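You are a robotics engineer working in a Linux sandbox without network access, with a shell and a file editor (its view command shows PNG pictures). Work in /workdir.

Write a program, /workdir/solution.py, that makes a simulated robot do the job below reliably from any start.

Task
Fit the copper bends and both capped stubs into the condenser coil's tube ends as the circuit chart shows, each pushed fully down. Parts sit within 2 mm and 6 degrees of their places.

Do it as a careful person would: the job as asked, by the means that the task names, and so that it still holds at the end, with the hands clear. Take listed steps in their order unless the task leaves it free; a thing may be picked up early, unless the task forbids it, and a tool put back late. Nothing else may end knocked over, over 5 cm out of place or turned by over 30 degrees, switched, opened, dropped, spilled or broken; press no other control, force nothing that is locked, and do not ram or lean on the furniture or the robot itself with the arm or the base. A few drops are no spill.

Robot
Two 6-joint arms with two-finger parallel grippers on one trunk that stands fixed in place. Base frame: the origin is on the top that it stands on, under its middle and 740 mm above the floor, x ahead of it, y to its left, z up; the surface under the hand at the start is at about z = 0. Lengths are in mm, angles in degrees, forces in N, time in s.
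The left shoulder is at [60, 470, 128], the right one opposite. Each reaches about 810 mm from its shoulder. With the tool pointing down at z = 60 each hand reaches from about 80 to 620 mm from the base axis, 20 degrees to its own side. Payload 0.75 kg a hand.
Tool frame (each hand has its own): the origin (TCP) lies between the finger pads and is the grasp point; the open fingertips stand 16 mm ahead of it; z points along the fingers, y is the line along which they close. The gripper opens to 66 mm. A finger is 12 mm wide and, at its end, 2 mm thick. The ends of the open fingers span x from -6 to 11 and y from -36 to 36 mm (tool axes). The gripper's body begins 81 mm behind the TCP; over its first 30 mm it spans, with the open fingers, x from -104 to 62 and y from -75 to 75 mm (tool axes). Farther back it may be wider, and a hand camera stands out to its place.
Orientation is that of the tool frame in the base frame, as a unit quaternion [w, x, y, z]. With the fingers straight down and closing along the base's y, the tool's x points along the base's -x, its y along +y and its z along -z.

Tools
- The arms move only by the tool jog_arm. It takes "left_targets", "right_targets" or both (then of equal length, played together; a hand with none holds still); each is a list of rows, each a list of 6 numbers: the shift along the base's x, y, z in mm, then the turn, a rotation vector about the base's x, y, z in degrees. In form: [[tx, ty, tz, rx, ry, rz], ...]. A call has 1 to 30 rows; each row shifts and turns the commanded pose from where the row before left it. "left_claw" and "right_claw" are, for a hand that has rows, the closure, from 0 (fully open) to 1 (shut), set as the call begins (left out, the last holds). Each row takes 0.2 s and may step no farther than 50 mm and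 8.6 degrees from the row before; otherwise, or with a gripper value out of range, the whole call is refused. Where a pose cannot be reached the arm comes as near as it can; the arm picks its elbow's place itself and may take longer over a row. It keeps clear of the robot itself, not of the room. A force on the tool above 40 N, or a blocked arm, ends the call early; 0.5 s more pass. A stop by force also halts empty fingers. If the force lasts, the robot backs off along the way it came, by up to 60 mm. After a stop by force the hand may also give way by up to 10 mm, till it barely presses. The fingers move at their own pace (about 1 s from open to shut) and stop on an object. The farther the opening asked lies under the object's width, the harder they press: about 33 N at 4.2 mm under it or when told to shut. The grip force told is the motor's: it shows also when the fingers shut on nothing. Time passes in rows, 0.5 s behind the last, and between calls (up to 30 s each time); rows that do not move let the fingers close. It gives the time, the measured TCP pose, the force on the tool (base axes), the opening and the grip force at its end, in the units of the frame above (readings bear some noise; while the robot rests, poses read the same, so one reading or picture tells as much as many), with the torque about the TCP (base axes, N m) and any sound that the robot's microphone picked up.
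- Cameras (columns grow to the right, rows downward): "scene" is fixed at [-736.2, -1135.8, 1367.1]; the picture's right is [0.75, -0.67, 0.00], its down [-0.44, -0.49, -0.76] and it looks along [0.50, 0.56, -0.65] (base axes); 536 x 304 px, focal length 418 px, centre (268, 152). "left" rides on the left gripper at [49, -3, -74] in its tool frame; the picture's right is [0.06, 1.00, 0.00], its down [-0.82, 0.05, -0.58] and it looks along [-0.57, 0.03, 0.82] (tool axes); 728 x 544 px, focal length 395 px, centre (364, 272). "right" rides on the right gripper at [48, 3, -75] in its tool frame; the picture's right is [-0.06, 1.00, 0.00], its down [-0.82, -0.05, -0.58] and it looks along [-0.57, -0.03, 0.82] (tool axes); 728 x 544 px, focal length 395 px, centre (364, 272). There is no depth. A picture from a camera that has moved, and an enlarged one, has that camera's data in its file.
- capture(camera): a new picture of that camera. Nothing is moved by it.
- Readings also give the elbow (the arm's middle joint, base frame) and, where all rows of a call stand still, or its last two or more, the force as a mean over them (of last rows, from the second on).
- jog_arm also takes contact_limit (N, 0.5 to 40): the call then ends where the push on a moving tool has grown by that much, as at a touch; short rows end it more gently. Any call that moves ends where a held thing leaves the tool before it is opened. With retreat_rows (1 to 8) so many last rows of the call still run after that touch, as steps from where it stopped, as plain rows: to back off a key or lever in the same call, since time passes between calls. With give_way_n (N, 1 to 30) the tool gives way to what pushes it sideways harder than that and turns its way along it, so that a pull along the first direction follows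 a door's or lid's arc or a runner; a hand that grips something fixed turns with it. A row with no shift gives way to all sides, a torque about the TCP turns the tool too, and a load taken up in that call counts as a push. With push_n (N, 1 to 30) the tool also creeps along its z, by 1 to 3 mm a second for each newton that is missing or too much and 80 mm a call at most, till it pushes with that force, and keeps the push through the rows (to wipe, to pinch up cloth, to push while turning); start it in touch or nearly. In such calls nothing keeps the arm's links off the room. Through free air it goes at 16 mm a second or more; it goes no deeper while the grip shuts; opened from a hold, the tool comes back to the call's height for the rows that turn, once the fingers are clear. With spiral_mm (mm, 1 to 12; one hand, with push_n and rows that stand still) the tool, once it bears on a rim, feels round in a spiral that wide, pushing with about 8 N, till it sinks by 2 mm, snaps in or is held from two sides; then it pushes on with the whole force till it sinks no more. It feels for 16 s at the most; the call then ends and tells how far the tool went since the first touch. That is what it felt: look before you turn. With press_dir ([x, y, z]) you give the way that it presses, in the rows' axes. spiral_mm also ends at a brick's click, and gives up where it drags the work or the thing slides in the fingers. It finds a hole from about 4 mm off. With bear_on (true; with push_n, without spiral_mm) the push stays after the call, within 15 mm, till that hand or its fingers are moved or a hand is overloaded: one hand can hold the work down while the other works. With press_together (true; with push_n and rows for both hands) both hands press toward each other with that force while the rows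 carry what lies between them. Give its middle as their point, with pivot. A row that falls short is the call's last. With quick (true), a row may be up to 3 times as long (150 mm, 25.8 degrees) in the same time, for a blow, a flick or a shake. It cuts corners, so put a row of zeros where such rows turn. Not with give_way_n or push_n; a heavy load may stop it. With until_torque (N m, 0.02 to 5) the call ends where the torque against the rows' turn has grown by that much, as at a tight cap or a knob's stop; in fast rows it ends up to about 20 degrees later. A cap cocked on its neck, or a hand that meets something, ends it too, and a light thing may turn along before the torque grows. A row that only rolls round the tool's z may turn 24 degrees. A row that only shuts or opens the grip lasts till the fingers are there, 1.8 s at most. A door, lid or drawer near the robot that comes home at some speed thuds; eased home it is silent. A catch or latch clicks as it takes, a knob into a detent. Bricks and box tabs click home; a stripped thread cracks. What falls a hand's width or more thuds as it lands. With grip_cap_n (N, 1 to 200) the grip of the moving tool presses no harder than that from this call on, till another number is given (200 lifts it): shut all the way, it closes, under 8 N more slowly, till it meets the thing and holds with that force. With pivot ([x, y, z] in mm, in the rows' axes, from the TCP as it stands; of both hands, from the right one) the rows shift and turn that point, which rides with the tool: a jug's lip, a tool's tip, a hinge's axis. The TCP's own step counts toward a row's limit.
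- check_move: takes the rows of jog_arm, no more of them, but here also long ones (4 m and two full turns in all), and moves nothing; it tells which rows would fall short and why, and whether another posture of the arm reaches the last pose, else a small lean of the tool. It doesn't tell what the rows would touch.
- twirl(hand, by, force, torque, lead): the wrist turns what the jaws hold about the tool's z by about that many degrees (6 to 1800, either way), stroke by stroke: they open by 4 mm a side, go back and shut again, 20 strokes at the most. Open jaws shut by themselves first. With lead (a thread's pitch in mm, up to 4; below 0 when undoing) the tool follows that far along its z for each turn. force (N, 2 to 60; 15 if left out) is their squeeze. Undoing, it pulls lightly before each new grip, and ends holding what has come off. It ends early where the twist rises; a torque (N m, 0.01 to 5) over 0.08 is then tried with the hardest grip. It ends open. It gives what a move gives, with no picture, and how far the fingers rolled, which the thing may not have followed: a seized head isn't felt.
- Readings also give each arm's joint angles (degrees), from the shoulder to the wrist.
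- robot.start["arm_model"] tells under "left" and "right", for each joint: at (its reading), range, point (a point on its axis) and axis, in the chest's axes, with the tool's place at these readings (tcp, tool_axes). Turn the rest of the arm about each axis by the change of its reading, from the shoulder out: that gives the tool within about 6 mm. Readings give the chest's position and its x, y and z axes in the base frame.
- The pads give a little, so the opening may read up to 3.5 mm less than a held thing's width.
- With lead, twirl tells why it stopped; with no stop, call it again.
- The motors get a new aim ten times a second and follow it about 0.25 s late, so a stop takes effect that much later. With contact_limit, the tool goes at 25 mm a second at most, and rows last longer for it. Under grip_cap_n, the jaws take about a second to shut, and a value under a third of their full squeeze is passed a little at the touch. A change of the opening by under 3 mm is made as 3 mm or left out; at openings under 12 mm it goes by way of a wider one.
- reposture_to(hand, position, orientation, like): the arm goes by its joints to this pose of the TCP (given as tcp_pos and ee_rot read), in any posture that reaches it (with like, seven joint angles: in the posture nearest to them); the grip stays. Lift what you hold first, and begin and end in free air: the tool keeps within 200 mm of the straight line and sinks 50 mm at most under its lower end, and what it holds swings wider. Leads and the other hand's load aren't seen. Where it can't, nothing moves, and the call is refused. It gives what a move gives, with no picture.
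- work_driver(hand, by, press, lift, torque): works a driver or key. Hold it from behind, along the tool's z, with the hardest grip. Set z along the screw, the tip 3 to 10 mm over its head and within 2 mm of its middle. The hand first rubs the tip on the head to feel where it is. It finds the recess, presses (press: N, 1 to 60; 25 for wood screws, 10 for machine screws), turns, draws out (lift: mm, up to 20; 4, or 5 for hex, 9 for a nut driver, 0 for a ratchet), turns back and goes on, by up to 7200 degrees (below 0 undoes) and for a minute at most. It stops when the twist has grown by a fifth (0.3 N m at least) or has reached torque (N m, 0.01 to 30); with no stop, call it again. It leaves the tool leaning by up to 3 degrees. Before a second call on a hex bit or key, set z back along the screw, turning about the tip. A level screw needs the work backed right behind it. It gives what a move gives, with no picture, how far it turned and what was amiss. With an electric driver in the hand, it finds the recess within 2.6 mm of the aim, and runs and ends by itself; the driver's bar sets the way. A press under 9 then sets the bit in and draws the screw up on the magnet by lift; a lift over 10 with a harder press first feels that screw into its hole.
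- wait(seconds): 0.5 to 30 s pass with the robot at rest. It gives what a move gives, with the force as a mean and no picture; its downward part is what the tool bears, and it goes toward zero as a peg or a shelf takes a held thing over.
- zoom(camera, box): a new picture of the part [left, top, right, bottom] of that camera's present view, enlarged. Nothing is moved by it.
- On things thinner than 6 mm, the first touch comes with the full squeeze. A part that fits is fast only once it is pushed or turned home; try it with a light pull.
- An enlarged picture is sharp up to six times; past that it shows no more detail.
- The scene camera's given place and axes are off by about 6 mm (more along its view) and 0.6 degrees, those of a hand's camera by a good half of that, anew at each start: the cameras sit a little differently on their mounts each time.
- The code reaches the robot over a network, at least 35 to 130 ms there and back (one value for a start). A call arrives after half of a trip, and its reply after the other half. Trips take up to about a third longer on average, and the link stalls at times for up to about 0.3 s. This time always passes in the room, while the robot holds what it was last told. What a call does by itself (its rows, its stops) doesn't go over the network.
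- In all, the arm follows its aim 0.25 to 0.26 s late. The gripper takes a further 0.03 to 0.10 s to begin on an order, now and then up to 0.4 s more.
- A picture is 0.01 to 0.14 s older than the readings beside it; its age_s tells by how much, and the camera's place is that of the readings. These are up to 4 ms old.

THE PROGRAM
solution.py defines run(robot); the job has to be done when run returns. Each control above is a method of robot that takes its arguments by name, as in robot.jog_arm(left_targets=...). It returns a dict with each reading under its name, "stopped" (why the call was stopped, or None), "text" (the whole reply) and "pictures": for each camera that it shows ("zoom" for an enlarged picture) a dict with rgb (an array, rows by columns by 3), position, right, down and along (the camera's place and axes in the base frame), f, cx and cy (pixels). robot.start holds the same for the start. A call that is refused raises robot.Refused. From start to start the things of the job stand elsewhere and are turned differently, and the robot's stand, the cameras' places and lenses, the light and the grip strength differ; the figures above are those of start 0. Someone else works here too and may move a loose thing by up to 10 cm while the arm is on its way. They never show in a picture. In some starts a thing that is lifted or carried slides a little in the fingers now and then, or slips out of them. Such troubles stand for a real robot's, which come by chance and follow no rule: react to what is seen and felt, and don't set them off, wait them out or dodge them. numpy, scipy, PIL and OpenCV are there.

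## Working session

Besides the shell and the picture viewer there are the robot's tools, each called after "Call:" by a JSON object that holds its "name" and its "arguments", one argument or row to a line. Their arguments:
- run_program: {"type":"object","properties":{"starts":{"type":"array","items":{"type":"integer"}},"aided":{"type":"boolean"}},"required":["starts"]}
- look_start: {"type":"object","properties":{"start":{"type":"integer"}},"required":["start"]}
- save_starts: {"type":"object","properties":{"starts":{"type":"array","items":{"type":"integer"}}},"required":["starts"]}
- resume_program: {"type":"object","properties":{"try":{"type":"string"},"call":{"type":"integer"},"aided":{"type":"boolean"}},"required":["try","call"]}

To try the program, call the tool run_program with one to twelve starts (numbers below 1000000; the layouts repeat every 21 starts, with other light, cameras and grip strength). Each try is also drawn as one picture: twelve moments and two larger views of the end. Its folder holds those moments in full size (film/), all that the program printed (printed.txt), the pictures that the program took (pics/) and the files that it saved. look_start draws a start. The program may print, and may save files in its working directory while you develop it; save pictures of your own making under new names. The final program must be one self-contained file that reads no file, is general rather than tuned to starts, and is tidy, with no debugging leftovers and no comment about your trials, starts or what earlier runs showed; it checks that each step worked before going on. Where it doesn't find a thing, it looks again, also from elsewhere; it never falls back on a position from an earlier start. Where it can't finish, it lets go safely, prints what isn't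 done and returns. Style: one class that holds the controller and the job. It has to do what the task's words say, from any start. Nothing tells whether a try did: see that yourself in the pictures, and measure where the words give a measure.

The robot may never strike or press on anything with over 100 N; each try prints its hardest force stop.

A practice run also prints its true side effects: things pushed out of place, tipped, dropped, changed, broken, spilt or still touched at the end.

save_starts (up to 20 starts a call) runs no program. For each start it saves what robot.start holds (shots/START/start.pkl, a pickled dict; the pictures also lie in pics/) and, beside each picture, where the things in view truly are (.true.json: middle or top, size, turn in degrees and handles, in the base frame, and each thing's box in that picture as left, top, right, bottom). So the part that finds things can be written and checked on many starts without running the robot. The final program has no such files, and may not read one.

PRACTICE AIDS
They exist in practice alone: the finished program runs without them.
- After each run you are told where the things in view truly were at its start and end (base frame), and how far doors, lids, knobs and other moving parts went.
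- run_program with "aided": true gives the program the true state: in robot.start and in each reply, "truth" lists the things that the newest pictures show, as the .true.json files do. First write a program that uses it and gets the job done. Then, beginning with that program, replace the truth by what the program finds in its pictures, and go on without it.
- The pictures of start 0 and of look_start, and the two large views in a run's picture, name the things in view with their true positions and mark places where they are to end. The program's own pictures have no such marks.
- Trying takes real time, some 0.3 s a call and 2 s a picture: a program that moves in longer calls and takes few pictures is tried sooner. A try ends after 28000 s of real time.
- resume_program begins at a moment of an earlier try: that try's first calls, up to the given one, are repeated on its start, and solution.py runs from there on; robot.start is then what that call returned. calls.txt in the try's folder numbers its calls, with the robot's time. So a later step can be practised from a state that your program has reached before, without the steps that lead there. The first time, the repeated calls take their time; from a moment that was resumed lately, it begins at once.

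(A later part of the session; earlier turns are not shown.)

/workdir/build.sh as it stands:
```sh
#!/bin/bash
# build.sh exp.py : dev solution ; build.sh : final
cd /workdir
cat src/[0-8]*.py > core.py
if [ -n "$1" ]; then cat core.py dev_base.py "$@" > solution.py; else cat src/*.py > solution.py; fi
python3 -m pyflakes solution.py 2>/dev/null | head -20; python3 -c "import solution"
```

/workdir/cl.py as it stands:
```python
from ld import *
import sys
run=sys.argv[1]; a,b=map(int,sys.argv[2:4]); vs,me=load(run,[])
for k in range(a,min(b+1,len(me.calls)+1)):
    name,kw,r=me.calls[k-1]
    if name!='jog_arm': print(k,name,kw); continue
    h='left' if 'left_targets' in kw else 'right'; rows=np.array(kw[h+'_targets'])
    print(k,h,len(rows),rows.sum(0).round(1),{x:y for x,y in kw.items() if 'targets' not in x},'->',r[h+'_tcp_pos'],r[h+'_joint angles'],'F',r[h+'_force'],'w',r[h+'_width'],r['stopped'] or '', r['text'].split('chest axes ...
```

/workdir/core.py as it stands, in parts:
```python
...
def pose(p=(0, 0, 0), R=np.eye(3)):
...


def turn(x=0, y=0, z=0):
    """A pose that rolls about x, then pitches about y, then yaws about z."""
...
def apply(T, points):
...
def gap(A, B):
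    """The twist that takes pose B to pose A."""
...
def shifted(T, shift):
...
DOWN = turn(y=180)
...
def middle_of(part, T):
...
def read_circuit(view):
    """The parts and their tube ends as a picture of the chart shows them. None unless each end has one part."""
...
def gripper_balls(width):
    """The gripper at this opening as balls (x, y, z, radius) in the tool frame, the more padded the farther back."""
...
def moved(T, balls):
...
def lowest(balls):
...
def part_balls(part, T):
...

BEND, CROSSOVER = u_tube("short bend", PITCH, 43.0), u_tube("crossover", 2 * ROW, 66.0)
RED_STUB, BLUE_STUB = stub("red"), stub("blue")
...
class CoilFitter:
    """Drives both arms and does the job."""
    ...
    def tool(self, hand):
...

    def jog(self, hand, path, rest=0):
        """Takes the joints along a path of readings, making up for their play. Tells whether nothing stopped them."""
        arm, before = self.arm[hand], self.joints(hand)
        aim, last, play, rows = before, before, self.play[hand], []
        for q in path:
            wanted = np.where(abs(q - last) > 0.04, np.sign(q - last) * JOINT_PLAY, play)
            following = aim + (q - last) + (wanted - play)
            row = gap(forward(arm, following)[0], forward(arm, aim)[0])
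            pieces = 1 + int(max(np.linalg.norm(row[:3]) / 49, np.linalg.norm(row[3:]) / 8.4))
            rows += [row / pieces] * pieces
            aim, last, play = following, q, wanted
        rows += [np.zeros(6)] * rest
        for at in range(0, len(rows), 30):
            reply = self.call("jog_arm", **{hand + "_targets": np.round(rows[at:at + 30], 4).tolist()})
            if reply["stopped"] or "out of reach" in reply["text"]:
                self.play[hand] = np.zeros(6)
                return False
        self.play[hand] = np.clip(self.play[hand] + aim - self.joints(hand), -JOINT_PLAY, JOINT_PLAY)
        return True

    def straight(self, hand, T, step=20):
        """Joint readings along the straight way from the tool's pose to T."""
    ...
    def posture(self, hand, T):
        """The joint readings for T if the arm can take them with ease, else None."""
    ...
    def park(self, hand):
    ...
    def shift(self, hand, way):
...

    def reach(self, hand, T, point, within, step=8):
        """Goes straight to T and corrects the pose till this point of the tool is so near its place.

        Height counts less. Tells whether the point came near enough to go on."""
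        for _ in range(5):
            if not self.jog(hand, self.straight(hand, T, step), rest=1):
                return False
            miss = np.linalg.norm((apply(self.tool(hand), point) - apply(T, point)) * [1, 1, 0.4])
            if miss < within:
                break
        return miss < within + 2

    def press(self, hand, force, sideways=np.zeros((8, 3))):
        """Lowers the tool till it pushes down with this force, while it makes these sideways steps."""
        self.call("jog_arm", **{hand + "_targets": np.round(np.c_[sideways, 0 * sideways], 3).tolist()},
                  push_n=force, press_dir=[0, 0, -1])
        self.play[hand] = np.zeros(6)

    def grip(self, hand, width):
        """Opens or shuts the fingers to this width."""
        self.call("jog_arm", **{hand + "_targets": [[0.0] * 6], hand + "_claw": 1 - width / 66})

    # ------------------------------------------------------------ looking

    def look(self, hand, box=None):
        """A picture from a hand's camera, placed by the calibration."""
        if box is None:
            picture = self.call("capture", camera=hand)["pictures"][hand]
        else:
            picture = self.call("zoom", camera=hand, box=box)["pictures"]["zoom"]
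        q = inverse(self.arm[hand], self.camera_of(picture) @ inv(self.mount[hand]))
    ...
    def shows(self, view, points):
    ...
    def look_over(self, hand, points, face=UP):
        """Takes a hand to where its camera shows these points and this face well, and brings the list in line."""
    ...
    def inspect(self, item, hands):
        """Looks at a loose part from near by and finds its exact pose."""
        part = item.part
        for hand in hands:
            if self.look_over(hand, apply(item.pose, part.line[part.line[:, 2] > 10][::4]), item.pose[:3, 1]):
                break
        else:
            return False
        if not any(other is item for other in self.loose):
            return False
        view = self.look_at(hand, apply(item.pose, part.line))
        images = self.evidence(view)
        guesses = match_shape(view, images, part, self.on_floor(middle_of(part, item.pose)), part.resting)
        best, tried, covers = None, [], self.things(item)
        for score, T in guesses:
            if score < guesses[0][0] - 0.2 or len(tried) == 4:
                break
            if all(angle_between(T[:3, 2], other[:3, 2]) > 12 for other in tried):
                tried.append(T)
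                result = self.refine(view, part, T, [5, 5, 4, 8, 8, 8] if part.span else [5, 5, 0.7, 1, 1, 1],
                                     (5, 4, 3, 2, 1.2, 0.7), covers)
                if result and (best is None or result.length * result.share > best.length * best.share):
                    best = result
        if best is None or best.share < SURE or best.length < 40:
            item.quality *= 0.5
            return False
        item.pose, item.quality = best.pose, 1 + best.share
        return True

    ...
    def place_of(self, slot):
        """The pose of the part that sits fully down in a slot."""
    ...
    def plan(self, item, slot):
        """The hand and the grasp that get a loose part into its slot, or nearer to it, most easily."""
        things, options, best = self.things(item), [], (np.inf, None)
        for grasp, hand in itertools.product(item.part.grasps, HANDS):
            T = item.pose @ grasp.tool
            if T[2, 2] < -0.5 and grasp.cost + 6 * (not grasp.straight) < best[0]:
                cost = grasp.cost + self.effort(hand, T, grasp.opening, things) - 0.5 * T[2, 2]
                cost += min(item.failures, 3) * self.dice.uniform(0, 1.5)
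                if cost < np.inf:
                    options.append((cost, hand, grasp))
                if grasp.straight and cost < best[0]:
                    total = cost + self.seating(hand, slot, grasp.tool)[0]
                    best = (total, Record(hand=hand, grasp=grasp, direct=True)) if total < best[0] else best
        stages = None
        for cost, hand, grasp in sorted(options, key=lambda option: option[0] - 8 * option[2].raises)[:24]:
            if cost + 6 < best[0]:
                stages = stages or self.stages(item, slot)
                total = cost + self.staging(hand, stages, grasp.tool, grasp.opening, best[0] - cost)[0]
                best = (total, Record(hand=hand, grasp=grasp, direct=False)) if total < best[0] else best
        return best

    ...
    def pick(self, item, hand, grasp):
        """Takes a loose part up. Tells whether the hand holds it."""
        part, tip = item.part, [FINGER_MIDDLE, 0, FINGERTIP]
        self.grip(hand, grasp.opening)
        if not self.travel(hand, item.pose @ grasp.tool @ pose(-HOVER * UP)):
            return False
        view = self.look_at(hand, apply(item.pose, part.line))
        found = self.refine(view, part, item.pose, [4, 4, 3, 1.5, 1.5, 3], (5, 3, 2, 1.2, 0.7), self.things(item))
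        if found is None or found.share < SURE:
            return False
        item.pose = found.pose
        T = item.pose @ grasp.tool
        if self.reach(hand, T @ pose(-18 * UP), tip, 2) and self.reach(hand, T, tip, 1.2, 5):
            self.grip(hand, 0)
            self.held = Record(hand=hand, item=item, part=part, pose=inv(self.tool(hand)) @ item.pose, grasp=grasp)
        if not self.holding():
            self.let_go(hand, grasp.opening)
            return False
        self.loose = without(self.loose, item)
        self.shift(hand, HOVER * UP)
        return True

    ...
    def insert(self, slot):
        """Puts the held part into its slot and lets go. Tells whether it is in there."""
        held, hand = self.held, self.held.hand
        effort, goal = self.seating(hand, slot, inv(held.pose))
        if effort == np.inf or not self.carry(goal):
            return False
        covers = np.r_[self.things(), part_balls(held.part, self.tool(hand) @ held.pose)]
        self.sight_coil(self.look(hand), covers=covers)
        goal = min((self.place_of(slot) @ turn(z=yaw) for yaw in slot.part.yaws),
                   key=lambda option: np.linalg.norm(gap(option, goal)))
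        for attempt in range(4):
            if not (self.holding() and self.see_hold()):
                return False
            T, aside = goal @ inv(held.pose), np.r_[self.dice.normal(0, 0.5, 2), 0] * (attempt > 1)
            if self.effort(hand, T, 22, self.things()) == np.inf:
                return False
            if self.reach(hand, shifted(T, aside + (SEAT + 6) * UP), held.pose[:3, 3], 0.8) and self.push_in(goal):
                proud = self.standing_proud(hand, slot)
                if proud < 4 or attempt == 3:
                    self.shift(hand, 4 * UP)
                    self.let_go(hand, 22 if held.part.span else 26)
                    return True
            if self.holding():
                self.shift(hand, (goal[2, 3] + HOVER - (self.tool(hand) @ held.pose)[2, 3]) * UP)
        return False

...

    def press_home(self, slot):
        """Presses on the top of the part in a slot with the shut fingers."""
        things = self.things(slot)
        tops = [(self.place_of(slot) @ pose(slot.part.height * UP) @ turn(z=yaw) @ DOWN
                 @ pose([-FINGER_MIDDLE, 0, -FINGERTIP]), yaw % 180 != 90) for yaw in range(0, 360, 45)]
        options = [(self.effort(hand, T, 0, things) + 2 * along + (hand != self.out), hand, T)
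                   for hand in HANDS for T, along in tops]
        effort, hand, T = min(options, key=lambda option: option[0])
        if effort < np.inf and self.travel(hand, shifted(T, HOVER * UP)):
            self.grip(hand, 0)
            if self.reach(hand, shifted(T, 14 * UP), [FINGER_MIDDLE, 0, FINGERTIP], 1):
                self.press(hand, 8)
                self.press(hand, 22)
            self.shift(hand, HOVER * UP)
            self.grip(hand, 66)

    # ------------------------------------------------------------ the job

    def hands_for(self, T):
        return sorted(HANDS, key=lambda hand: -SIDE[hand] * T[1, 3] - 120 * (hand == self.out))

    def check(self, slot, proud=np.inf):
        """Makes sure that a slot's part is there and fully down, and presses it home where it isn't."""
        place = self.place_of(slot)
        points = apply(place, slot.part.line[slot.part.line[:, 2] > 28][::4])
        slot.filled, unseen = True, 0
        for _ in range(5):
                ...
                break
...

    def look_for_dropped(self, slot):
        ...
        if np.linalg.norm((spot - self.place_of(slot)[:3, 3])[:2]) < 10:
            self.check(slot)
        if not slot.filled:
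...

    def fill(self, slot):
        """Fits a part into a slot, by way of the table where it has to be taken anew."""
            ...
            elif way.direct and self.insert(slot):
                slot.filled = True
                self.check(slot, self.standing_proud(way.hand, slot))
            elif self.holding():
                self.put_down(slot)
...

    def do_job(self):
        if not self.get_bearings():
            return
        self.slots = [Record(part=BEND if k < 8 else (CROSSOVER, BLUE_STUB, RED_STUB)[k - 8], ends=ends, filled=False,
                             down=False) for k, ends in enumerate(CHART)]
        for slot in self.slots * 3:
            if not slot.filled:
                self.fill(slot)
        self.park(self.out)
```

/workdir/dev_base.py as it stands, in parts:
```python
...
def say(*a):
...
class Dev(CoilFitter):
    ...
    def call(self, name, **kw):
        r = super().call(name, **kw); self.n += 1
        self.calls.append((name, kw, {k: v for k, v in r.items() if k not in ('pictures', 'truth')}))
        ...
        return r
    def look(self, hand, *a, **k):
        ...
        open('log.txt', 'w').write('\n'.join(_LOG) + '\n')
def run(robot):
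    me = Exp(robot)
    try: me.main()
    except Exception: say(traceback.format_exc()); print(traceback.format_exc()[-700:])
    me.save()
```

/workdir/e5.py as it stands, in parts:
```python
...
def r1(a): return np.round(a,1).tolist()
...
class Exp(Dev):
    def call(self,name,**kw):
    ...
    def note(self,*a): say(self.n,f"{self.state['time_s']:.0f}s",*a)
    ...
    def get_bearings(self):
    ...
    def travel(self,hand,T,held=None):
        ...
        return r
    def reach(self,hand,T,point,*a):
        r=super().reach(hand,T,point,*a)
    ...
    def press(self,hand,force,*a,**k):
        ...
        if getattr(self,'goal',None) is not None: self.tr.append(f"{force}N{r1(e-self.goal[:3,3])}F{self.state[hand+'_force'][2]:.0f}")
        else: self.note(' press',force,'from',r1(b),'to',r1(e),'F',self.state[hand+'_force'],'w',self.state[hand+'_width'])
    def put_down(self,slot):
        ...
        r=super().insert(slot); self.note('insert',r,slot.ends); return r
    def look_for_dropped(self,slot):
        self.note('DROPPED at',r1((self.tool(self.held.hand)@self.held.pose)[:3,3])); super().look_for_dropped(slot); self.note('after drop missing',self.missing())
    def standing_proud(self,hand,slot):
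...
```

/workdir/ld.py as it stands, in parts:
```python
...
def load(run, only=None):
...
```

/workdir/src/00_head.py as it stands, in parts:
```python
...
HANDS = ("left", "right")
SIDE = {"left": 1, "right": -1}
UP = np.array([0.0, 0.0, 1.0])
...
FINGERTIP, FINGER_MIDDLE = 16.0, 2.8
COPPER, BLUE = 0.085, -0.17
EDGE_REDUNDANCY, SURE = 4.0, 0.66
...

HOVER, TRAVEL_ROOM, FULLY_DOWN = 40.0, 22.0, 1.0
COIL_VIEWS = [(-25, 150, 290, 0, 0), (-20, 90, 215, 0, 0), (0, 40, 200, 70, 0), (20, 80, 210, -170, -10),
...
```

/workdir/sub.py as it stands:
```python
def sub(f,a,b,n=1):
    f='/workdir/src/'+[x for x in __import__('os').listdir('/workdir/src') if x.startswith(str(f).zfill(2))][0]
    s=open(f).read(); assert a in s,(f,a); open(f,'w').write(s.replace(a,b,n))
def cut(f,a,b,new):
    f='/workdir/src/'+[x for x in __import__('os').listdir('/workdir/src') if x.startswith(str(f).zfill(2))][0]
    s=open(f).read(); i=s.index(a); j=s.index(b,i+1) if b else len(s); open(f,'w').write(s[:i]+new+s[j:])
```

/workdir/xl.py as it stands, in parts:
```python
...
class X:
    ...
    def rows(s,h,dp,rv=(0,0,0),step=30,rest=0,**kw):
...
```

```bash
cd /workdir && PYTHONPATH=. python3 - <<'E'
from sub import *
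sub('00','HOVER, TRAVEL_ROOM, FULLY_DOWN = 40.0, 22.0, 1.0','HOVER, TRAVEL_ROOM, FULLY_DOWN = 40.0, 22.0, 1.8')
sub('00','COPPER, BLUE =','TIP = np.array([FINGER_MIDDLE, 0, FINGERTIP])\nCOPPER, BLUE =')
sub('40','''    def jog(self, hand, path, rest=0):''','''    def send(self, hand, rows, **options):
        """Sends rows to an arm. Tells whether all of them were carried out."""
        try:
            reply = self.call("jog_arm", **{hand + "_targets": np.round(rows, 4).tolist()}, **options)
        except self.robot.Refused:
            return False
        return not reply["stopped"] and "out of reach" not in reply["text"]

    def jog(self, hand, path, rest=0):''')
cut('40','        for at in range(0, len(rows), 30):','        self.play[hand] = np.clip','''        if not all(self.send(hand, rows[at:at + 30]) for at in range(0, len(rows), 30)):
            self.play[hand] = np.zeros(6)
            return False
''')
cut('40','    def reach(self','    # ------------------------------------------------------------ looking','''    def reach(self, hand, T, point, within, step=8):
        """Goes straight to T and corrects the pose till this point of the tool is so near its place, or is held up.

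        Height counts less. Tells whether the point came near enough to go on."""
        for _ in range(5):
            if not self.jog(hand, self.straight(hand, T, step), rest=1):
                return False
            miss = (apply(self.tool(hand), point) - apply(T, point)) * [1, 1, 0.4]
            if np.linalg.norm(miss) < within or (miss[2] > 0.4 and self.state[hand + "_force"][2] > 11):
                break
        return np.linalg.norm(miss) < within + 2

    def press(self, hand, force, sideways=np.zeros((8, 3))):
        """Lowers the tool till it pushes down with this force, while it makes these sideways steps."""
        self.send(hand, np.c_[sideways, 0 * sideways], push_n=force, press_dir=[0, 0, -1])
        self.play[hand] = np.zeros(6)

    def grip(self, hand, width):
        """Opens or shuts the fingers to this width."""
        self.send(hand, np.zeros((1, 6)), **{hand + "_claw": 1 - width / 66})

''')
open('src/45_bearings.py','a').write('''
    def read_chart(self):
        """Looks for the circuit chart on either side of the coil and lists the slots that it shows."""
        for hand, x, y in itertools.product(HANDS[::-1], (200, 165, 235), (457, 390, 520)):
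            T = (pose(apply(self.coil, [x, SIDE[hand] * y, 0])) @ turn(y=-30, z=SIDE[hand] * 17) @ DOWN
                 @ pose([15, 0, -330]))
            circuit = self.posture(hand, T) is not None and self.travel(hand, T) and read_circuit(self.look(hand))
            if circuit:
                self.slots = [Record(part=part, ends=ends, filled=False, down=False) for part, ends in circuit]
                return True
        return False

''')
sub('30','''BEND, CROSSOVER = u_tube''','''def gripping_pose(item, grasp):
    """The tool's pose for a grasp, lifted so that the fingertips just reach what the part rests on, and that lift."""
    T = item.pose @ grasp.tool
    lift = max(0, lowest(part_balls(item.part, item.pose)) - lowest(moved(T, gripper_balls(grasp.opening))) - 0.7)
    return shifted(T, lift * UP), lift


BEND, CROSSOVER = u_tube''')
sub('60','''            T = item.pose @ grasp.tool
            if T[2, 2] < -0.5 and grasp.cost + 6 * (not grasp.straight) < best[0]:
                cost = grasp.cost + self.effort(hand, T, grasp.opening, things) - 0.5 * T[2, 2]
''','''            T, lift = gripping_pose(item, grasp)
            if T[2, 2] < -0.5 and lift < 3 and grasp.cost + 6 * (not grasp.straight) < best[0]:
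                cost = grasp.cost + self.effort(hand, T, grasp.opening, things) - 0.5 * T[2, 2] + lift
''')
sub('70','''        part, tip = item.part, [FINGER_MIDDLE, 0, FINGERTIP]
''','''        part = item.part
''')
sub('70','''        T = item.pose @ grasp.tool
        if self.reach(hand, T @ pose(-18 * UP), tip, 2) and self.reach(hand, T, tip, 1.2, 5):''','''        T = gripping_pose(item, grasp)[0]
        if self.reach(hand, T @ pose(-18 * UP), TIP, 2) and self.reach(hand, T, TIP, 1.2, 5):''')
sub('70','''                proud = self.standing_proud(hand, slot)
                if proud < 4 or attempt == 3:
''','''                if self.standing_proud(hand, slot) < 5 or attempt == 3:
''')
cut('70','    def press_home(',None,'''    def press_home(self, slot):
        """Presses on the part in a slot with the shut fingers. Tells whether its top is then felt at its place."""
        things, top, proud = self.things(slot), self.place_of(slot) @ pose(slot.part.height * UP), np.inf
        ways = [(top @ turn(z=yaw) @ DOWN @ pose(-TIP), yaw % 180 != 90) for yaw in range(0, 360, 45)]
        options = [(self.effort(hand, T, 0, things) + 2 * along + (hand != self.out)
                    + np.linalg.norm(gap(T, self.tool(hand))[3:]) / 300, hand, T) for hand in HANDS for T, along in ways]
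        effort, hand, T = min(options, key=lambda option: option[0])
        if effort == np.inf or not self.travel(hand, shifted(T, HOVER * UP)):
            return False
        self.grip(hand, 0)
        if self.reach(hand, shifted(T, 14 * UP), TIP, 1):
            for force in (8, 20, 30):
                self.press(hand, force)
                proud = apply(self.tool(hand), TIP)[2] - top[2, 3]
                if proud < (FULLY_DOWN if force > 8 else -FULLY_DOWN):
                    break
        self.shift(hand, HOVER * UP)
        return abs(proud) < FULLY_DOWN

''')
cut('80','    def check(','    def look_for_dropped','''    def is_filled(self, slot):
        """Looks whether a slot's part stands in it, from a second side if the first doesn't show it."""
        place = self.place_of(slot)
        points = apply(place, slot.part.line[slot.part.line[:, 2] > 28][::4])
        return any(self.look_over(hand, points, place[:3, 1]) and self.standing_proud(hand, slot) < np.inf
                   for hand in np.repeat(self.hands_for(place), [2, 1]).tolist())

    def finish(self, slot, seen=False):
        """Makes sure that a slot's part is there, and presses it fully down."""
        slot.filled = True
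        for _ in range(3):
            slot.filled = seen or self.is_filled(slot)
            slot.down, seen = slot.filled and self.press_home(slot), False
            if slot.down or not slot.filled:
                return

''')
sub('80','self.check(slot)','self.finish(slot)')
sub('80','''                slot.filled = True
                self.check(slot, self.standing_proud(way.hand, slot))
''','''                self.finish(slot, self.standing_proud(way.hand, slot) < np.inf)
''')
cut('80','    def do_job',None,'''    def do_job(self):
        if not self.get_bearings():
            print("Not done: the coil wasn't found, so nothing is fitted.")
        elif not self.read_chart():
            print("Not done: the circuit chart couldn't be read, so nothing is fitted.")
        for slot in self.slots * 3:
            if not slot.filled:
                self.fill(slot)
        if self.out:
            self.park(self.out)
        for slot in self.slots:
            if not slot.down:
                ends = " and ".join(f"{'back' if end > 9 else 'front'} {end % 10 + 1}" for end in slot.ends)
                print(f"Not done: the {slot.part.name} at {ends} isn't {'fully down' if slot.filled else 'fitted'}.")
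''')
open('src/90_run.py','w').write('''

def run(robot):
    CoilFitter(robot).do_job()
''')
E
cat >> e5.py <<'E'
    def press_home(self,slot):
        self.hp=[]; c=middle_of(slot.part,self.place_of(slot)); self.top=self.place_of(slot)[:3,3]+slot.part.height*UP; r=super().press_home(slot); self.note(' home',r,*self.hp); self.hp=None; return r
    def read_chart(self):
        r=super().read_chart(); self.note('chart',r,[s.ends for s in self.slots]); return r
E
python3 - <<'E'
s=open('/workdir/e5.py').read()
s=s.replace("        else: self.note(' press',force","        elif getattr(self,'hp',None) is not None: self.hp.append(f\"{force}N{r1(e-self.top)}F{self.state[hand+'_force'][2]:.0f}\")\n        else: self.note(' press',force")
open('/workdir/e5.py','w').write(s)
s=open('/workdir/dev_base.py').read()
s=s.replace("        r = super().call(name, **kw); self.n += 1","        try: r = super().call(name, **kw)\n        except self.robot.Refused as e: say(self.n,'REFUSED',name,e); raise\n        self.n += 1")
open('/workdir/dev_base.py','w').write(s)
E
./build.sh e5.py; cat tplan.py; time python3 tplan.py 3 4 7 18 2>&1 | cut -c1-200 | tail -40
```

```text
from ld import *
import time,sys,json
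CH=[(10,1),(11,12),(2,3),(13,4),(5,15),(16,17),(7,8),(18,9)]
def world(s):
    class R: pass
    r=R(); r.start=pickle.load(open(f'shots/{s}/start.pkl','rb')); me=CoilFitter(r); tr={}
    for f in glob.glob(f'shots/{s}/**/*.true.json',recursive=True):
        j=json.load(open(f))
        for t in (j if isinstance(j,list) else j['things']): tr[t['name'],tuple(t['centre'])]=t
    tr=list(tr.values()); y0=[t['centre'][1]+258 for t in tr if 'crossover' in t['name']]+[t['centre'][1]-260 for t in tr if 'blue' in t['name']]
    me.coil=pose([279,y0[0],COIL_TOP]); me.room=fixtures(me.coil)
    me.slots=[Record(part=BEND,ends=e,filled=False) for e in CH]+[Record(part=CROSSOVER,ends=(14,6),filled=False),Record(part=BLUE_STUB,ends=(0,),filled=False),Record(part=RED_STUB,ends=(19,),filled=False)]
    for t in tr:
        part=[p for p,k in ((BEND,'short'),(CROSSOVER,'crossover'),(BLUE_STUB,'blue'),(RED_STUB,'red')) if k in t['name']]
        if part:
            p=part[0]; c=np.array(t['centre'])+[0,0,.8*(t['tilt']>60)]
            T=pose(c)@(turn(x=t['tilt'],z=t['yaw']) if t['tilt']>45 else turn(y=t['tilt'],z=t['yaw']))@pose(-p.height/2*UP)
            me.loose.append(Record(part=p,pose=T,quality=1,failures=0))
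    return me
def show(it): 
    T=it.pose; return f"{it.part.name[:5]}{middle_of(it.part,T).round().astype(int).tolist()}y{np.degrees(np.arctan2(T[1,0],T[0,0])):.0f}t{angle_between(T[:3,2],UP):.0f}"
if __name__=='__main__':
  for s in map(int,sys.argv[1:]):
    me=world(s); out=[]; t0=time.time()
    for slot in me.slots:
        for k in range(5):
            c=sorted([i for i in me.loose if i.part is slot.part],key=lambda i:-i.pose[1,3])
            if not c: break
            t=time.time()
            if k==0:
                n=max(1,sum(not x.filled and x.part is slot.part and (me.place_of(x)[1,3]>me.coil[1,3])==(me.place_of(slot)[1,3]>me.coil[1,3]) for x in me.slots)); best=None
                for it in sorted(c[:n],key=lambda i:i.pose[0,3]):
                    r=me.plan(it,slot)
                    if best is None or r[0]<best[0][0]: best=(r,it)
                    if r[0]<4: break
                (cost,p),it=best
            else: cost,p=me.plan(it,slot)
            t=time.time()-t
            if p is None: out.append('NONE '+show(it)); me.loose=without(me.loose,it); break
            if cost>3 or t>4: out.append(f"{show(it)} {p.hand[0]} c{cost:.1f} g{p.grasp.cost:.1f} w{p.grasp.width:.0f} l{angle_between((it.pose@p.grasp.tool)[:3,2],-UP):.0f} {'D' if p.direct else 'S'} {t:.0f}s")
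            if p.direct: me.loose=without(me.loose,it); break
            it.pose=me.staging(p.hand,me.stages(it,slot),p.grasp.tool,p.grasp.opening)[1]; out[-1]+=' ->'+show(it)
        slot.filled=True
    print(s,me.coil[1,3],round(time.time()-t0),'s\n   '+'\n   '.join(out),flush=True)
3 0.0 22 s
   short[219, 91, 7]y23t91 l c27.9 g5.7 w13 l23 S 2s ->short[27, 110, 7]y-150t90
   short[27, 110, 7]y-150t90 l c9.1 g2.5 w51 l45 S 3s ->short[27, 110, 22]y30t0
   short[215, -215, 22]y-50t0 r c5.2 g2.0 w13 l29 D 4s
   short[63, -173, 7]y131t91 r c12.2 g2.5 w51 l38 S 4s ->short[27, -176, 22]y90t0
4 50.0 11 s
   short[226, -89, 22]y-112t0 r c11.2 g4.7 w13 l48 S 4s ->short[247, -280, 22]y-120t0
   short[197, 84, 7]y58t91 l c23.0 g2.5 w51 l19 S 2s ->short[27, 116, 7]y-90t90
   short[27, 116, 7]y-90t90 l c11.0 g2.5 w51 l45 S 3s ->short[27, 116, 22]y60t0
7 -50.0 8 s
   short[211, -82, 7]y132t91 r c23.2 g2.5 w51 l37 S 2s ->short[27, -116, 7]y90t90
   short[27, -116, 7]y90t90 r c9.1 g2.5 w51 l45 S 2s ->short[5, -116, 22]y90t0
18 50.0 14 s
   short[44, 331, 22]y-61t0 l c3.1 g0.6 w13 l27 D 0s
   short[217, 117, 7]y113t91 r c24.7 g4.0 w13 l37 S 2s ->short[27, 116, 7]y-120t90
   short[27, 116, 7]y-120t90 l c9.1 g2.5 w51 l45 S 3s ->short[27, 116, 22]y30t0
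   short[228, -33, 22]y-96t0 r c8.9 g2.5 w51 l45 S 3s ->short[27, -126, 22]y30t0
real	0m58.430s
user	0m57.653s
sys	0m0.733s
```

Call:
{"name": "run_program", "arguments": {
  "starts": [25,28,39,29],
  "aided": true
}}

```text
start 25: the program ran to its end; ended at 993 s after 525 calls; force stops 0; side effects: none; picture: runs/014_start25/film.png
truly, at the start (base frame, mm): short copper bend middle [173.0, 338.0, 32.0], turned 56.0 degrees; short copper bend middle [226.0, -89.0, 22.0], turned -112.0 degrees; short copper bend middle [9.0, -111.0, 22.0], turned -130.0 degrees; short copper bend middle [50.0, 177.0, 22.0], turned 48.0 degrees; short copper bend middle [138.0, -85.0, 32.0], turned 107.0 degrees; short copper bend middle [166.0, 195.0, 32.0], turned -31.0 degrees; short copper bend middle [146.0, 261.0, 32.0], turned -92.0 degrees; short copper bend middle [197.0, 84.0, 6.0], turned 58.0 degrees; tall copper crossover middle [164.0, -208.0, 43.0], turned -90.0 degrees; blue outlet stub middle [116.0, 310.0, 42.0], turned -90.0 degrees; red inlet stub middle [116.0, -210.0, 42.0], turned -90.0 degrees; leaflet middle [478.0, 505.0, 133.0], turned -74.0 degrees
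truly, at the end (base frame, mm): short copper bend middle [280.0, 202.0, 147.0], turned 30.0 degrees; short copper bend middle [264.0, -55.0, 147.0], turned -90.0 degrees; short copper bend middle [280.0, -102.0, 147.0], turned -150.0 degrees; short copper bend middle [280.0, 88.0, 147.0], turned -150.0 degrees; short copper bend middle [296.0, -36.0, 147.0], turned 91.0 degrees; short copper bend middle [264.0, 136.0, 147.0], turned 90.0 degrees; short copper bend middle [296.0, 155.0, 147.0], turned 90.0 degrees; short copper bend middle [280.0, 31.0, 147.0], turned 150.0 degrees; tall copper crossover middle [280.0, 31.0, 158.0], turned -120.0 degrees; blue outlet stub middle [263.0, 231.0, 157.0], turned 149.0 degrees; red inlet stub middle [296.0, -131.0, 157.0], turned 30.0 degrees; circuit chart middle [479.0, -445.0, 133.0], turned -107.0 degrees; leaflet middle [478.0, 505.0, 133.0], turned -74.0 degrees

start 28: the program did not end by itself; ended at 839 s after 506 calls; force stops 0; side effects: cc inlet is still touched; picture: runs/014_start28/film.png
truly, at the start (base frame, mm): short copper bend middle [81.0, 275.0, 22.0], turned -163.0 degrees; short copper bend middle [215.0, -31.0, 22.0], turned -161.0 degrees; short copper bend middle [21.0, 168.0, 22.0], turned 46.0 degrees; short copper bend middle [146.0, 118.0, 32.0], turned 72.0 degrees; short copper bend middle [211.0, -82.0, 6.0], turned 132.0 degrees; short copper bend middle [210.0, 64.0, 22.0], turned -153.0 degrees; short copper bend middle [90.0, -4.0, 22.0], turned -78.0 degrees; tall copper crossover middle [164.0, -308.0, 43.0], turned -90.0 degrees; blue outlet stub middle [116.0, 210.0, 42.0], turned -90.0 degrees; red inlet stub middle [116.0, -310.0, 42.0],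 turned -90.0 degrees; leaflet middle [485.0, 443.0, 133.0], turned -74.0 degrees; circuit chart middle [469.0, -506.0, 133.0], turned -108.0 degrees
truly, at the end (base frame, mm): short copper bend middle [280.0, 102.0, 147.0], turned -150.0 degrees; short copper bend middle [296.0, -136.0, 147.0], turned -90.0 degrees; short copper bend middle [280.0, -203.0, 147.0], turned -150.0 degrees; short copper bend middle [296.0, 55.0, 147.0], turned 90.0 degrees; short copper bend middle [263.0, 36.0, 147.0], turned 90.0 degrees; short copper bend middle [263.0, -155.0, 147.0], turned 90.0 degrees; short copper bend middle [280.0, -12.0, 147.0], turned -150.0 degrees; short copper bend middle [280.0, -69.0, 147.0], turned 150.0 degrees; tall copper crossover middle [280.0, -69.0, 158.0], turned -120.0 degrees; blue outlet stub middle [264.0, 131.0, 157.0], turned 151.0 degrees; red inlet stub middle [299.0, -225.0, 191.0], turned 0.0 degrees; leaflet middle [485.0, 443.0, 133.0], turned -74.0 degrees; circuit chart middle [469.0, -506.0, 133.0], turned -108.0 degrees

start 39: the program ran to its end; ended at 999 s after 553 calls; force stops 0; side effects: none; picture: runs/014_start39/film.png
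truly, at the start (base frame, mm): short copper bend middle [44.0, 331.0, 22.0], turned -61.0 degrees; short copper bend middle [159.0, 299.0, 32.0], turned 105.0 degrees; short copper bend middle [217.0, 117.0, 6.0], turned 113.0 degrees; short copper bend middle [228.0, -33.0, 22.0], turned -96.0 degrees; short copper bend middle [71.0, 205.0, 27.0], turned -4.0 degrees; short copper bend middle [132.0, -135.0, 32.0], turned -91.0 degrees; short copper bend middle [244.0, -286.0, 22.0], turned 68.0 degrees; short copper bend middle [92.0, 47.0, 22.0], turned 140.0 degrees; tall copper crossover middle [164.0, -208.0, 43.0], turned -90.0 degrees; blue outlet stub middle [116.0, 310.0, 42.0], turned -90.0 degrees; red inlet stub middle [116.0, -210.0, 42.0], turned -90.0 degrees; circuit chart middle [474.0, -452.0, 133.0], turned -106.0 degrees
truly, at the end (base frame, mm): short copper bend middle [280.0, 202.0, 147.0], turned -150.0 degrees; short copper bend middle [296.0, 155.0, 147.0], turned -90.0 degrees; short copper bend middle [280.0, 88.0, 147.0], turned 30.0 degrees; short copper bend middle [296.0, -36.0, 147.0], turned 90.0 degrees; short copper bend middle [263.0, 136.0, 147.0], turned -90.0 degrees; short copper bend middle [263.0, -55.0, 147.0], turned -90.0 degrees; short copper bend middle [280.0, -102.0, 147.0], turned 30.0 degrees; short copper bend middle [280.0, 31.0, 147.0], turned -30.0 degrees; tall copper crossover middle [280.0, 31.0, 158.0], turned -120.0 degrees; blue outlet stub middle [263.0, 231.0, 157.0], turned 142.0 degrees; red inlet stub middle [296.0, -131.0, 157.0], turned 21.0 degrees; circuit chart middle [474.0, -452.0, 133.0], turned -106.0 degrees; leaflet middle [478.0, 505.0, 133.0], turned -74.0 degrees

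start 29: the program ran to its end; ended at 1719 s after 849 calls; force stops 0; side effects: none; picture: runs/014_start29/film.png
truly, at the start (base frame, mm): short copper bend middle [11.0, 278.0, 22.0], turned 62.0 degrees; short copper bend middle [65.0, 136.0, 6.0], turned -99.0 degrees; short copper bend middle [163.0, 191.0, 32.0], turned -143.0 degrees; short copper bend middle [246.0, -401.0, 22.0], turned -131.0 degrees; short copper bend middle [87.0, -219.0, 27.0], turned 17.0 degrees; short copper bend middle [157.0, -2.0, 10.0], turned 18.0 degrees; tall copper crossover middle [164.0, -258.0, 43.0], turned -90.0 degrees; blue outlet stub middle [116.0, 260.0, 42.0], turned -90.0 degrees; red inlet stub middle [116.0, -260.0, 42.0], turned -90.0 degrees; leaflet middle [477.0, 476.0, 133.0], turned -73.0 degrees; circuit chart middle [478.0, -455.0, 133.0], turned -106.0 degrees
truly, at the end (base frame, mm): short copper bend middle [280.0, 152.0, 147.0], turned -150.0 degrees; short copper bend middle [280.0, 38.0, 147.0], turned 30.0 degrees; short copper bend middle [296.0, 105.0, 147.0], turned 90.0 degrees; short copper bend middle [331.0, 80.0, 22.0], turned -71.0 degrees; short copper bend middle [263.0, -105.0, 147.0], turned -90.0 degrees; short copper bend middle [296.0, -86.0, 147.0], turned 90.0 degrees; short copper bend middle [280.0, -19.0, 147.0], turned -30.0 degrees; short copper bend middle [263.0, 86.0, 147.0], turned 90.0 degrees; tall copper crossover middle [280.0, -19.0, 158.0], turned -120.0 degrees; blue outlet stub middle [264.0, 181.0, 157.0], turned 150.0 degrees; red inlet stub middle [296.0, -181.0, 157.0], turned 31.0 degrees; circuit chart middle [478.0, -455.0, 133.0], turned -106.0 degrees; leaflet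 middle [477.0, 476.0, 133.0], turned -73.0 degrees
Not done: the short bend at back 9 and front 10 isn't fitted.
Not done: the crossover at back 5 and front 7 isn't fully down.
```

```bash
cd /workdir; ls runs/014_start28; cat runs/014_start28/printed.txt | tail; tail -5 runs/014_start28/calls.txt | cut -c1-300; grep -v -E ' hold True| inspect True| pick True| proud [01]| plan .*direct=True| insert True' runs/014_start29/log.txt | cut -c1-260
```

```text
calls.txt
film
film.png
pics
printed.txt
solution.py
502 820.5 s jog_arm
503 828.9 s jog_arm
504 833.0 s jog_arm
505 833.5 s capture
506 838.9 s zoom
27 54s bearings True 10 [281.3, 3.2, 137.0] [-0.6, -0.2, 0.1, 2.3, 0.1, 3.9, 0.3, 0.2, -0.0, -0.1, -0.3, 0.0] [-0.7, 0.2, -0.2, 3.1, -0.8, -4.5, 0.3, 0.5, -0.1, 0.2, -0.0, -0.1]
29 58s chart True [(10, 1), (11, 12), (2, 3), (13, 4), (5, 15), (16, 17), (7, 8), (18, 9), (14, 6), (0,), (19,)]
58 122s survey missing 1 red s[119.8, -258.9, 41.0]y0t0 cross[166.8, -250.1, 49.4]y90t15 short[157.3, 2.7, 6.4]y-156t90 short[92.7, -216.6, 24.7]y15t15 short[36.9, -127.3, 24.7]y165t15 blue [114.6, 264.4, 41.0]y0t0 short[10.2, 280.8, 20.5]y60t0 short[64.1, 137
80 156s  push True [-0.4, -0.4, 18.0] 5N[0.1, 0.3, 0.2]F8 10N[0.4, -0.0, -0.0]F13
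92 174s  home True 8N[0.4, -0.5, 0.9]F11 20N[1.2, -1.4, 1.1]F24
113 209s  push True [0.3, 0.1, 18.8] 5N[1.9, -1.3, 2.7]F4 10N[2.0, -2.0, -3.7]F12
125 227s  home True 8N[-0.7, 0.7, 0.5]F12 20N[-0.3, 0.7, 0.4]F24
129 233s plan (2, 3) 13.0 left g2.5 w51 direct=False 4s
133 253s pick False short[66.0, 139.9, 5.7]y-99t91 v133 n1 [None] best[] w 62.9 False
136 257s inspect False short[66.0, 139.9, 5.7]y-99t91 v136 n0 [] best[] 
165 333s survey missing 1 red s[119.8, -258.9, 41.0]y0t0 cross[166.8, -250.1, 49.4]y90t15 short[157.3, 0.2, 6.4]y-156t90 short[92.7, -216.6, 24.7]y15t15 short[39.1, -128.3, 20.5]y160t0 blue [115.6, 262.1, 41.0]y0t0 short[250.6, -397.3, 20.5]y50t0 short[-0.5, 1
169 339s plan (2, 3) 14.2 left g2.5 w51 direct=False 2s
174 350s  REACH FAILED left [2.6, 101.2, 14.5] [-6.5, 2.5, 1.6, 0.1, -0.6, -0.7]
176 353s pick False short[-0.0, 102.0, 4.0]y-106t92 v172 n1 [(153, 0.99)] best[(153, 0.99)] w 62.9 False
180 356s plan (2, 3) 14.3 left g2.5 w51 direct=False 2s
185 366s  REACH FAILED left [2.2, 101.3, 14.7] [-1.6, 3.2, 1.0, 0.2, -0.6, -0.5]
187 368s pick False short[-0.4, 102.2, 4.2]y-106t91 v183 n1 [(162, 0.98)] best[(162, 0.98)] w 62.9 False
191 375s plan (2, 3) 26.5 right g4.1 w13 direct=False 3s
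210 416s  press 3 from [-0.6, -217.8, 14.4] to [-0.6, -217.3, 6.5] F [0.3, 0.5, 8.0] w 12.8
213 420s put_down short[10.2, -198.7, 6.7]y150t89
217 423s plan (2, 3) 9.1 right g2.5 w51 direct=False 5s
231 459s  press 3 from [-36.8, 177.3, 7.3] to [-37.6, 179.3, 4.2] F [1.5, -0.1, 7.2] w 49.5
234 463s put_down short[-37.2, 178.9, 25.7]y-120t1
259 508s  push True [0.1, 0.1, 16.9] 5N[0.6, -0.8, 0.5]F10 10N[0.9, -1.6, 0.1]F11
271 525s  home True 8N[0.1, 0.4, 0.7]F10 20N[0.3, 0.4, 0.6]F25
275 530s plan (13, 4) 15.9 left g4.0 w51 direct=False 3s
294 571s  press 3 from [29.6, 111.7, 5.8] to [27.8, 107.9, 2.7] F [1.4, 1.4, 3.5] w 49.5
297 575s put_down short[27.9, 108.3, 24.2]y30t1
321 616s  push True [0.7, 0.3, 18.2] 5N[0.3, -0.8, 0.0]F8 10N[0.5, -1.2, -0.1]F14
333 634s  home True 8N[-0.4, 0.4, 0.9]F10 20N[0.4, -0.5, 0.9]F24
350 663s insert False (5, 15)
356 673s  press 3 from [30.3, -131.7, 5.5] to [30.7, -127.8, 2.0] F [1.2, -1.8, 8.7] w 9.7
359 677s put_down short[30.7, -127.9, 23.5]y-1t0
378 705s  push True [-0.0, -0.3, 16.1] 5N[0.7, -0.4, 0.8]F8 10N[1.0, 0.1, 0.7]F13
390 723s  home True 8N[-1.2, -0.4, 0.6]F11 20N[-0.8, 0.4, 0.6]F26
417 785s survey missing 2 cross[169.5, -254.7, 42.0]y90t0 blue [115.6, 262.1, 41.0]y0t0 red s[120.1, -258.4, 41.0]y0t0 short[89.5, -216.6, 20.5]y20t0
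437 823s  push False [-0.4, 0.3, 17.9] 5N[2.0, 4.5, 11.6]F10
443 832s  push True [0.3, -0.0, 18.5] 5N[0.3, -0.5, 0.4]F10 10N[0.7, 0.2, -2.6]F15
456 850s  home True 8N[-0.0, -0.3, 0.2]F11 20N[1.1, -0.3, 0.5]F26
485 931s survey missing 1 cross[167.0, -254.1, 42.0]y90t0 blue [115.6, 262.1, 41.0]y0t0 red s[120.1, -258.4, 41.0]y0t0 short[251.2, -397.2, 20.5]y50t0
505 968s  push True [0.5, -0.2, 17.3] 5N[0.4, -0.0, 0.8]F11 10N[0.5, 0.3, 0.8]F14
517 988s  home True 8N[0.3, -1.4, 0.4]F12 20N[1.6, -0.7, 0.5]F26
546 1068s survey missing 1 cross[167.5, -254.2, 42.0]y90t0 blue [115.6, 262.1, 41.0]y0t0 red s[118.4, -257.7, 41.0]y0t0
574 1138s survey missing 2 cross[167.5, -254.2, 42.0]y90t0 blue [115.6, 262.1, 41.0]y0t0
594 1172s  push False [-0.1, 2.0, 20.9] 5N[1.5, 5.7, 11.5]F6
602 1183s  push False [1.4, -2.0, 20.3] 5N[3.6, 2.5, 11.7]F7
610 1194s  push False [-1.6, 2.0, 19.2] 5N[0.5, 6.0, 11.7]F8
620 1211s  push True [0.1, -1.0, 15.9] 5N[1.4, 2.3, 10.9]F10 6N[0.9, 1.3, 0.3]F7 10N[1.2, 2.1, -0.1]F14
625 1216s  home False
629 1220s  home False
633 1224s  home False
661 1293s survey missing 1 blue [115.6, 262.1, 41.0]y0t0 red s[117.4, -257.0, 41.0]y0t0
683 1343s  push False [-0.1, -0.4, 17.9] 5N[3.3, -2.9, 10.7]F6 6N[2.4, -0.9, 10.3]F16 7N[1.6, 0.1, 9.5]F17 10N[1.7, 0.2, 8.6]F17
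690 1354s  push True [0.0, 0.2, 18.4] 5N[0.2, 0.6, 1.9]F3 10N[0.9, 0.2, -0.3]F15
702 1376s  home True 8N[-0.5, 0.6, 1.0]F12 20N[1.5, -0.8, 1.2]F25
730 1438s survey missing 1 red s[117.4, -257.0, 41.0]y0t0
749 1475s  push True [-0.2, -0.2, 18.5] 5N[-0.2, -0.3, 0.0]F9 10N[0.3, 0.0, -0.0]F15
761 1494s  home True 8N[3.2, 1.9, -0.5]F17 20N[5.3, 1.8, -0.5]F25
792 1576s survey missing 1 
820 1644s survey missing 1 
848 1715s survey missing 1 
849 1719s END [(18, 9), (14, 6)]
```

```bash
cd /workdir && free -m; cat /sys/fs/cgroup/memory.max /sys/fs/cgroup/memory.events /sys/fs/cgroup/memory.peak 2>/dev/null; ls -la --time-style=full-iso runs/014_start*/calls.txt; ls runs/014_start28/pics | wc -l;  ls runs/014_start29/pics | wc -l; du -sh runs; df -h /workdir | tail -1; python3 cl.py 014_start29 171 186 | cut -c1-230; python3 - <<'E'
import json,glob
tr={}
for f in glob.glob('/workdir/shots/8/**/*.true.json',recursive=True):
    j=json.load(open(f))
    for t in (j if isinstance(j,list) else j['things']): tr[t['name'],tuple(t['centre'])]=t
for k in tr: print(k)
E
```

```text
               total        used        free      shared  buff/cache   available
Mem:            3984         323        3643          13         239        3661
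Swap:              0           0           0
-rw-r--r-- 1 agent agent 10133 1970-01-01 00:00:00.000000000 +0000 runs/014_start25/calls.txt
-rw-r--r-- 1 agent agent  9736 1970-01-01 00:00:00.000000000 +0000 runs/014_start28/calls.txt
-rw-r--r-- 1 agent agent 16906 1970-01-01 00:00:00.000000000 +0000 runs/014_start29/calls.txt
-rw-r--r-- 1 agent agent 10690 1970-01-01 00:00:00.000000000 +0000 runs/014_start39/calls.txt
240
430
864M	runs
/dev/vda        252G  2.4G   79G   3% /
171 left 16 [  0.4  -8.1 -83.9 -26.2 -48.4  35.2] {} -> [-24.9, 113.3, 35.9] [124.8, 24.2, 0.0, 108.7, -44.0, 74.7, 136.6] F [0.0, -1.1, 3.8] w 62.9  : [[1.0, 0.0, 0.0], [0.0, 1.0, 0.0], [0.0, 0.0, 1.0]]
172 zoom {'camera': 'left', 'box': [225, 42, 505, 252]}
173 left 4 [ 16.7  -4.6 -11.7  -1.2   1.9  -0. ] {} -> [-10.1, 109.8, 20.9] [122.5, 24.3, 0.0, 111.7, -46.0, 69.4, 138.7] F [-1.9, -2.1, 2.2] w 62.9  : [[1.0, 0.0, 0.0], [0.0, 1.0, 0.0], [0.0, 0.0, 1.0]]
174 left 5 [ 15.3  -1.5 -17.5   1.   -0.4   0.4] {} -> [-2.9, 109.3, 11.3] [121.6, 25.4, 0.0, 112.4, -47.0, 68.1, 139.1] F [-6.5, 6.4, 16.8] w 63.1  : [[1.0, 0.0, 0.0], [0.0, 1.0, 0.0001], [0.0, -0.0001, 1.0]]
175 left 1 [0. 0. 0. 0. 0. 0.] {'left_claw': 0.045454545454545414} -> [-2.9, 109.3, 11.3] [121.6, 25.4, 0.0, 112.4, -47.0, 68.1, 139.1] F [-6.7, 5.0, 16.8] w 62.9  : [[1.0, 0.0, 0.0], [0.0, 1.0, 0.0001], [0.0, -0.0001, 1.0]]
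176 left 5 [-32.6   5.4  34.4  -0.7   1.   -0.2] {} -> [-22.0, 117.8, 28.6] [124.4, 23.7, 0.0, 110.5, -43.5, 72.4, 137.3] F [0.6, -1.0, -8.1] w 62.9  : [[1.0, 0.0, 0.0], [0.0, 1.0, 0.0], [0.0, 0.0, 1.0]]
177 left 1 [0. 0. 0. 0. 0. 0.] {'left_claw': 0.0} -> [-23.2, 117.9, 28.5] [124.4, 23.7, 0.0, 110.3, -43.1, 72.4, 136.9] F [-0.2, -0.9, -7.7] w 66.0  : [[1.0, 0.0, 0.0], [0.0, 1.0, 0.0], [0.0, 0.0, 1.0]]
178 left 8 [-31.   17.6  73.6   9.4  31.1 -11.9] {} -> [-58.4, 133.8, 103.8] [116.5, 4.2, 0.0, 110.3, -13.9, 66.4, 98.7] F [-2.2, -4.7, -3.1] w 66.0  : [[1.0, 0.0, 0.0], [0.0, 1.0, 0.0], [0.0, 0.0, 1.0]]
179 capture {'camera': 'left'}
180 zoom {'camera': 'left', 'box': [269, 121, 459, 263]}
181 left 1 [0. 0. 0. 0. 0. 0.] {'left_claw': 0.045454545454545414} -> [-58.3, 133.6, 104.5] [116.5, 4.1, 0.0, 110.2, -13.9, 66.3, 98.7] F [-2.4, -3.2, -2.7] w 62.9  : [[1.0, 0.0, 0.0], [0.0, 1.0, 0.0], [0.0, 0.0, 1.0]]
182 left 8 [ 31.2 -21.4 -70.1 -10.4 -31.6  11.2] {} -> [-24.8, 109.5, 42.4] [124.4, 22.3, 0.0, 109.5, -44.3, 72.9, 136.5] F [2.6, 1.0, 1.7] w 62.9  : [[1.0, 0.0, 0.0], [0.0, 1.0, 0.0], [0.0, 0.0, 1.0]]
183 zoom {'camera': 'left', 'box': [242, 23, 531, 239]}
184 left 5 [ 18.    2.1 -21.5   1.   -0.1   0.8] {} -> [-8.9, 111.8, 23.2] [122.4, 23.6, 0.0, 112.1, -45.7, 69.6, 138.1] F [-1.8, -1.2, 4.2] w 62.9  : [[1.0, 0.0, 0.0], [0.0, 1.0, 0.0], [0.0, 0.0, 1.0]]
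185 left 5 [ 14.1  -2.8 -14.7   0.3  -0.2   0.3] {} -> [1.6, 110.1, 11.0] [121.0, 25.0, 0.0, 113.1, -47.1, 67.6, 139.0] F [-4.7, 3.6, 14.1] w 63.4  : [[1.0, 0.0, 0.0], [0.0, 1.0, 0.0001], [0.0, -0.0001, 1.0]]
186 left 1 [0. 0. 0. 0. 0. 0.] {'left_claw': 0.045454545454545414} -> [1.6, 110.1, 11.0] [121.0, 25.0, 0.0, 113.1, -47.1, 67.6, 139.1] F [-5.2, 3.3, 12.9] w 63.6  : [[1.0, 0.0, 0.0], [0.0, 1.0, 0.0001], [0.0, -0.0001, 1.0]]
('short copper bend', (11.0, 278.0, 22.0))
('short copper bend', (65.0, 136.0, 6.0))
('short copper bend', (163.0, 191.0, 32.0))
('short copper bend', (246.0, -401.0, 22.0))
('short copper bend', (87.0, -219.0, 27.0))
('short copper bend', (157.0, -2.0, 10.0))
('tall copper crossover', (164.0, -258.0, 43.0))
('blue outlet stub', (116.0, 260.0, 42.0))
('red inlet stub', (116.0, -260.0, 42.0))
('leaflet', (477.0, 476.0, 133.0))
('circuit chart', (478.0, -455.0, 133.0))
```

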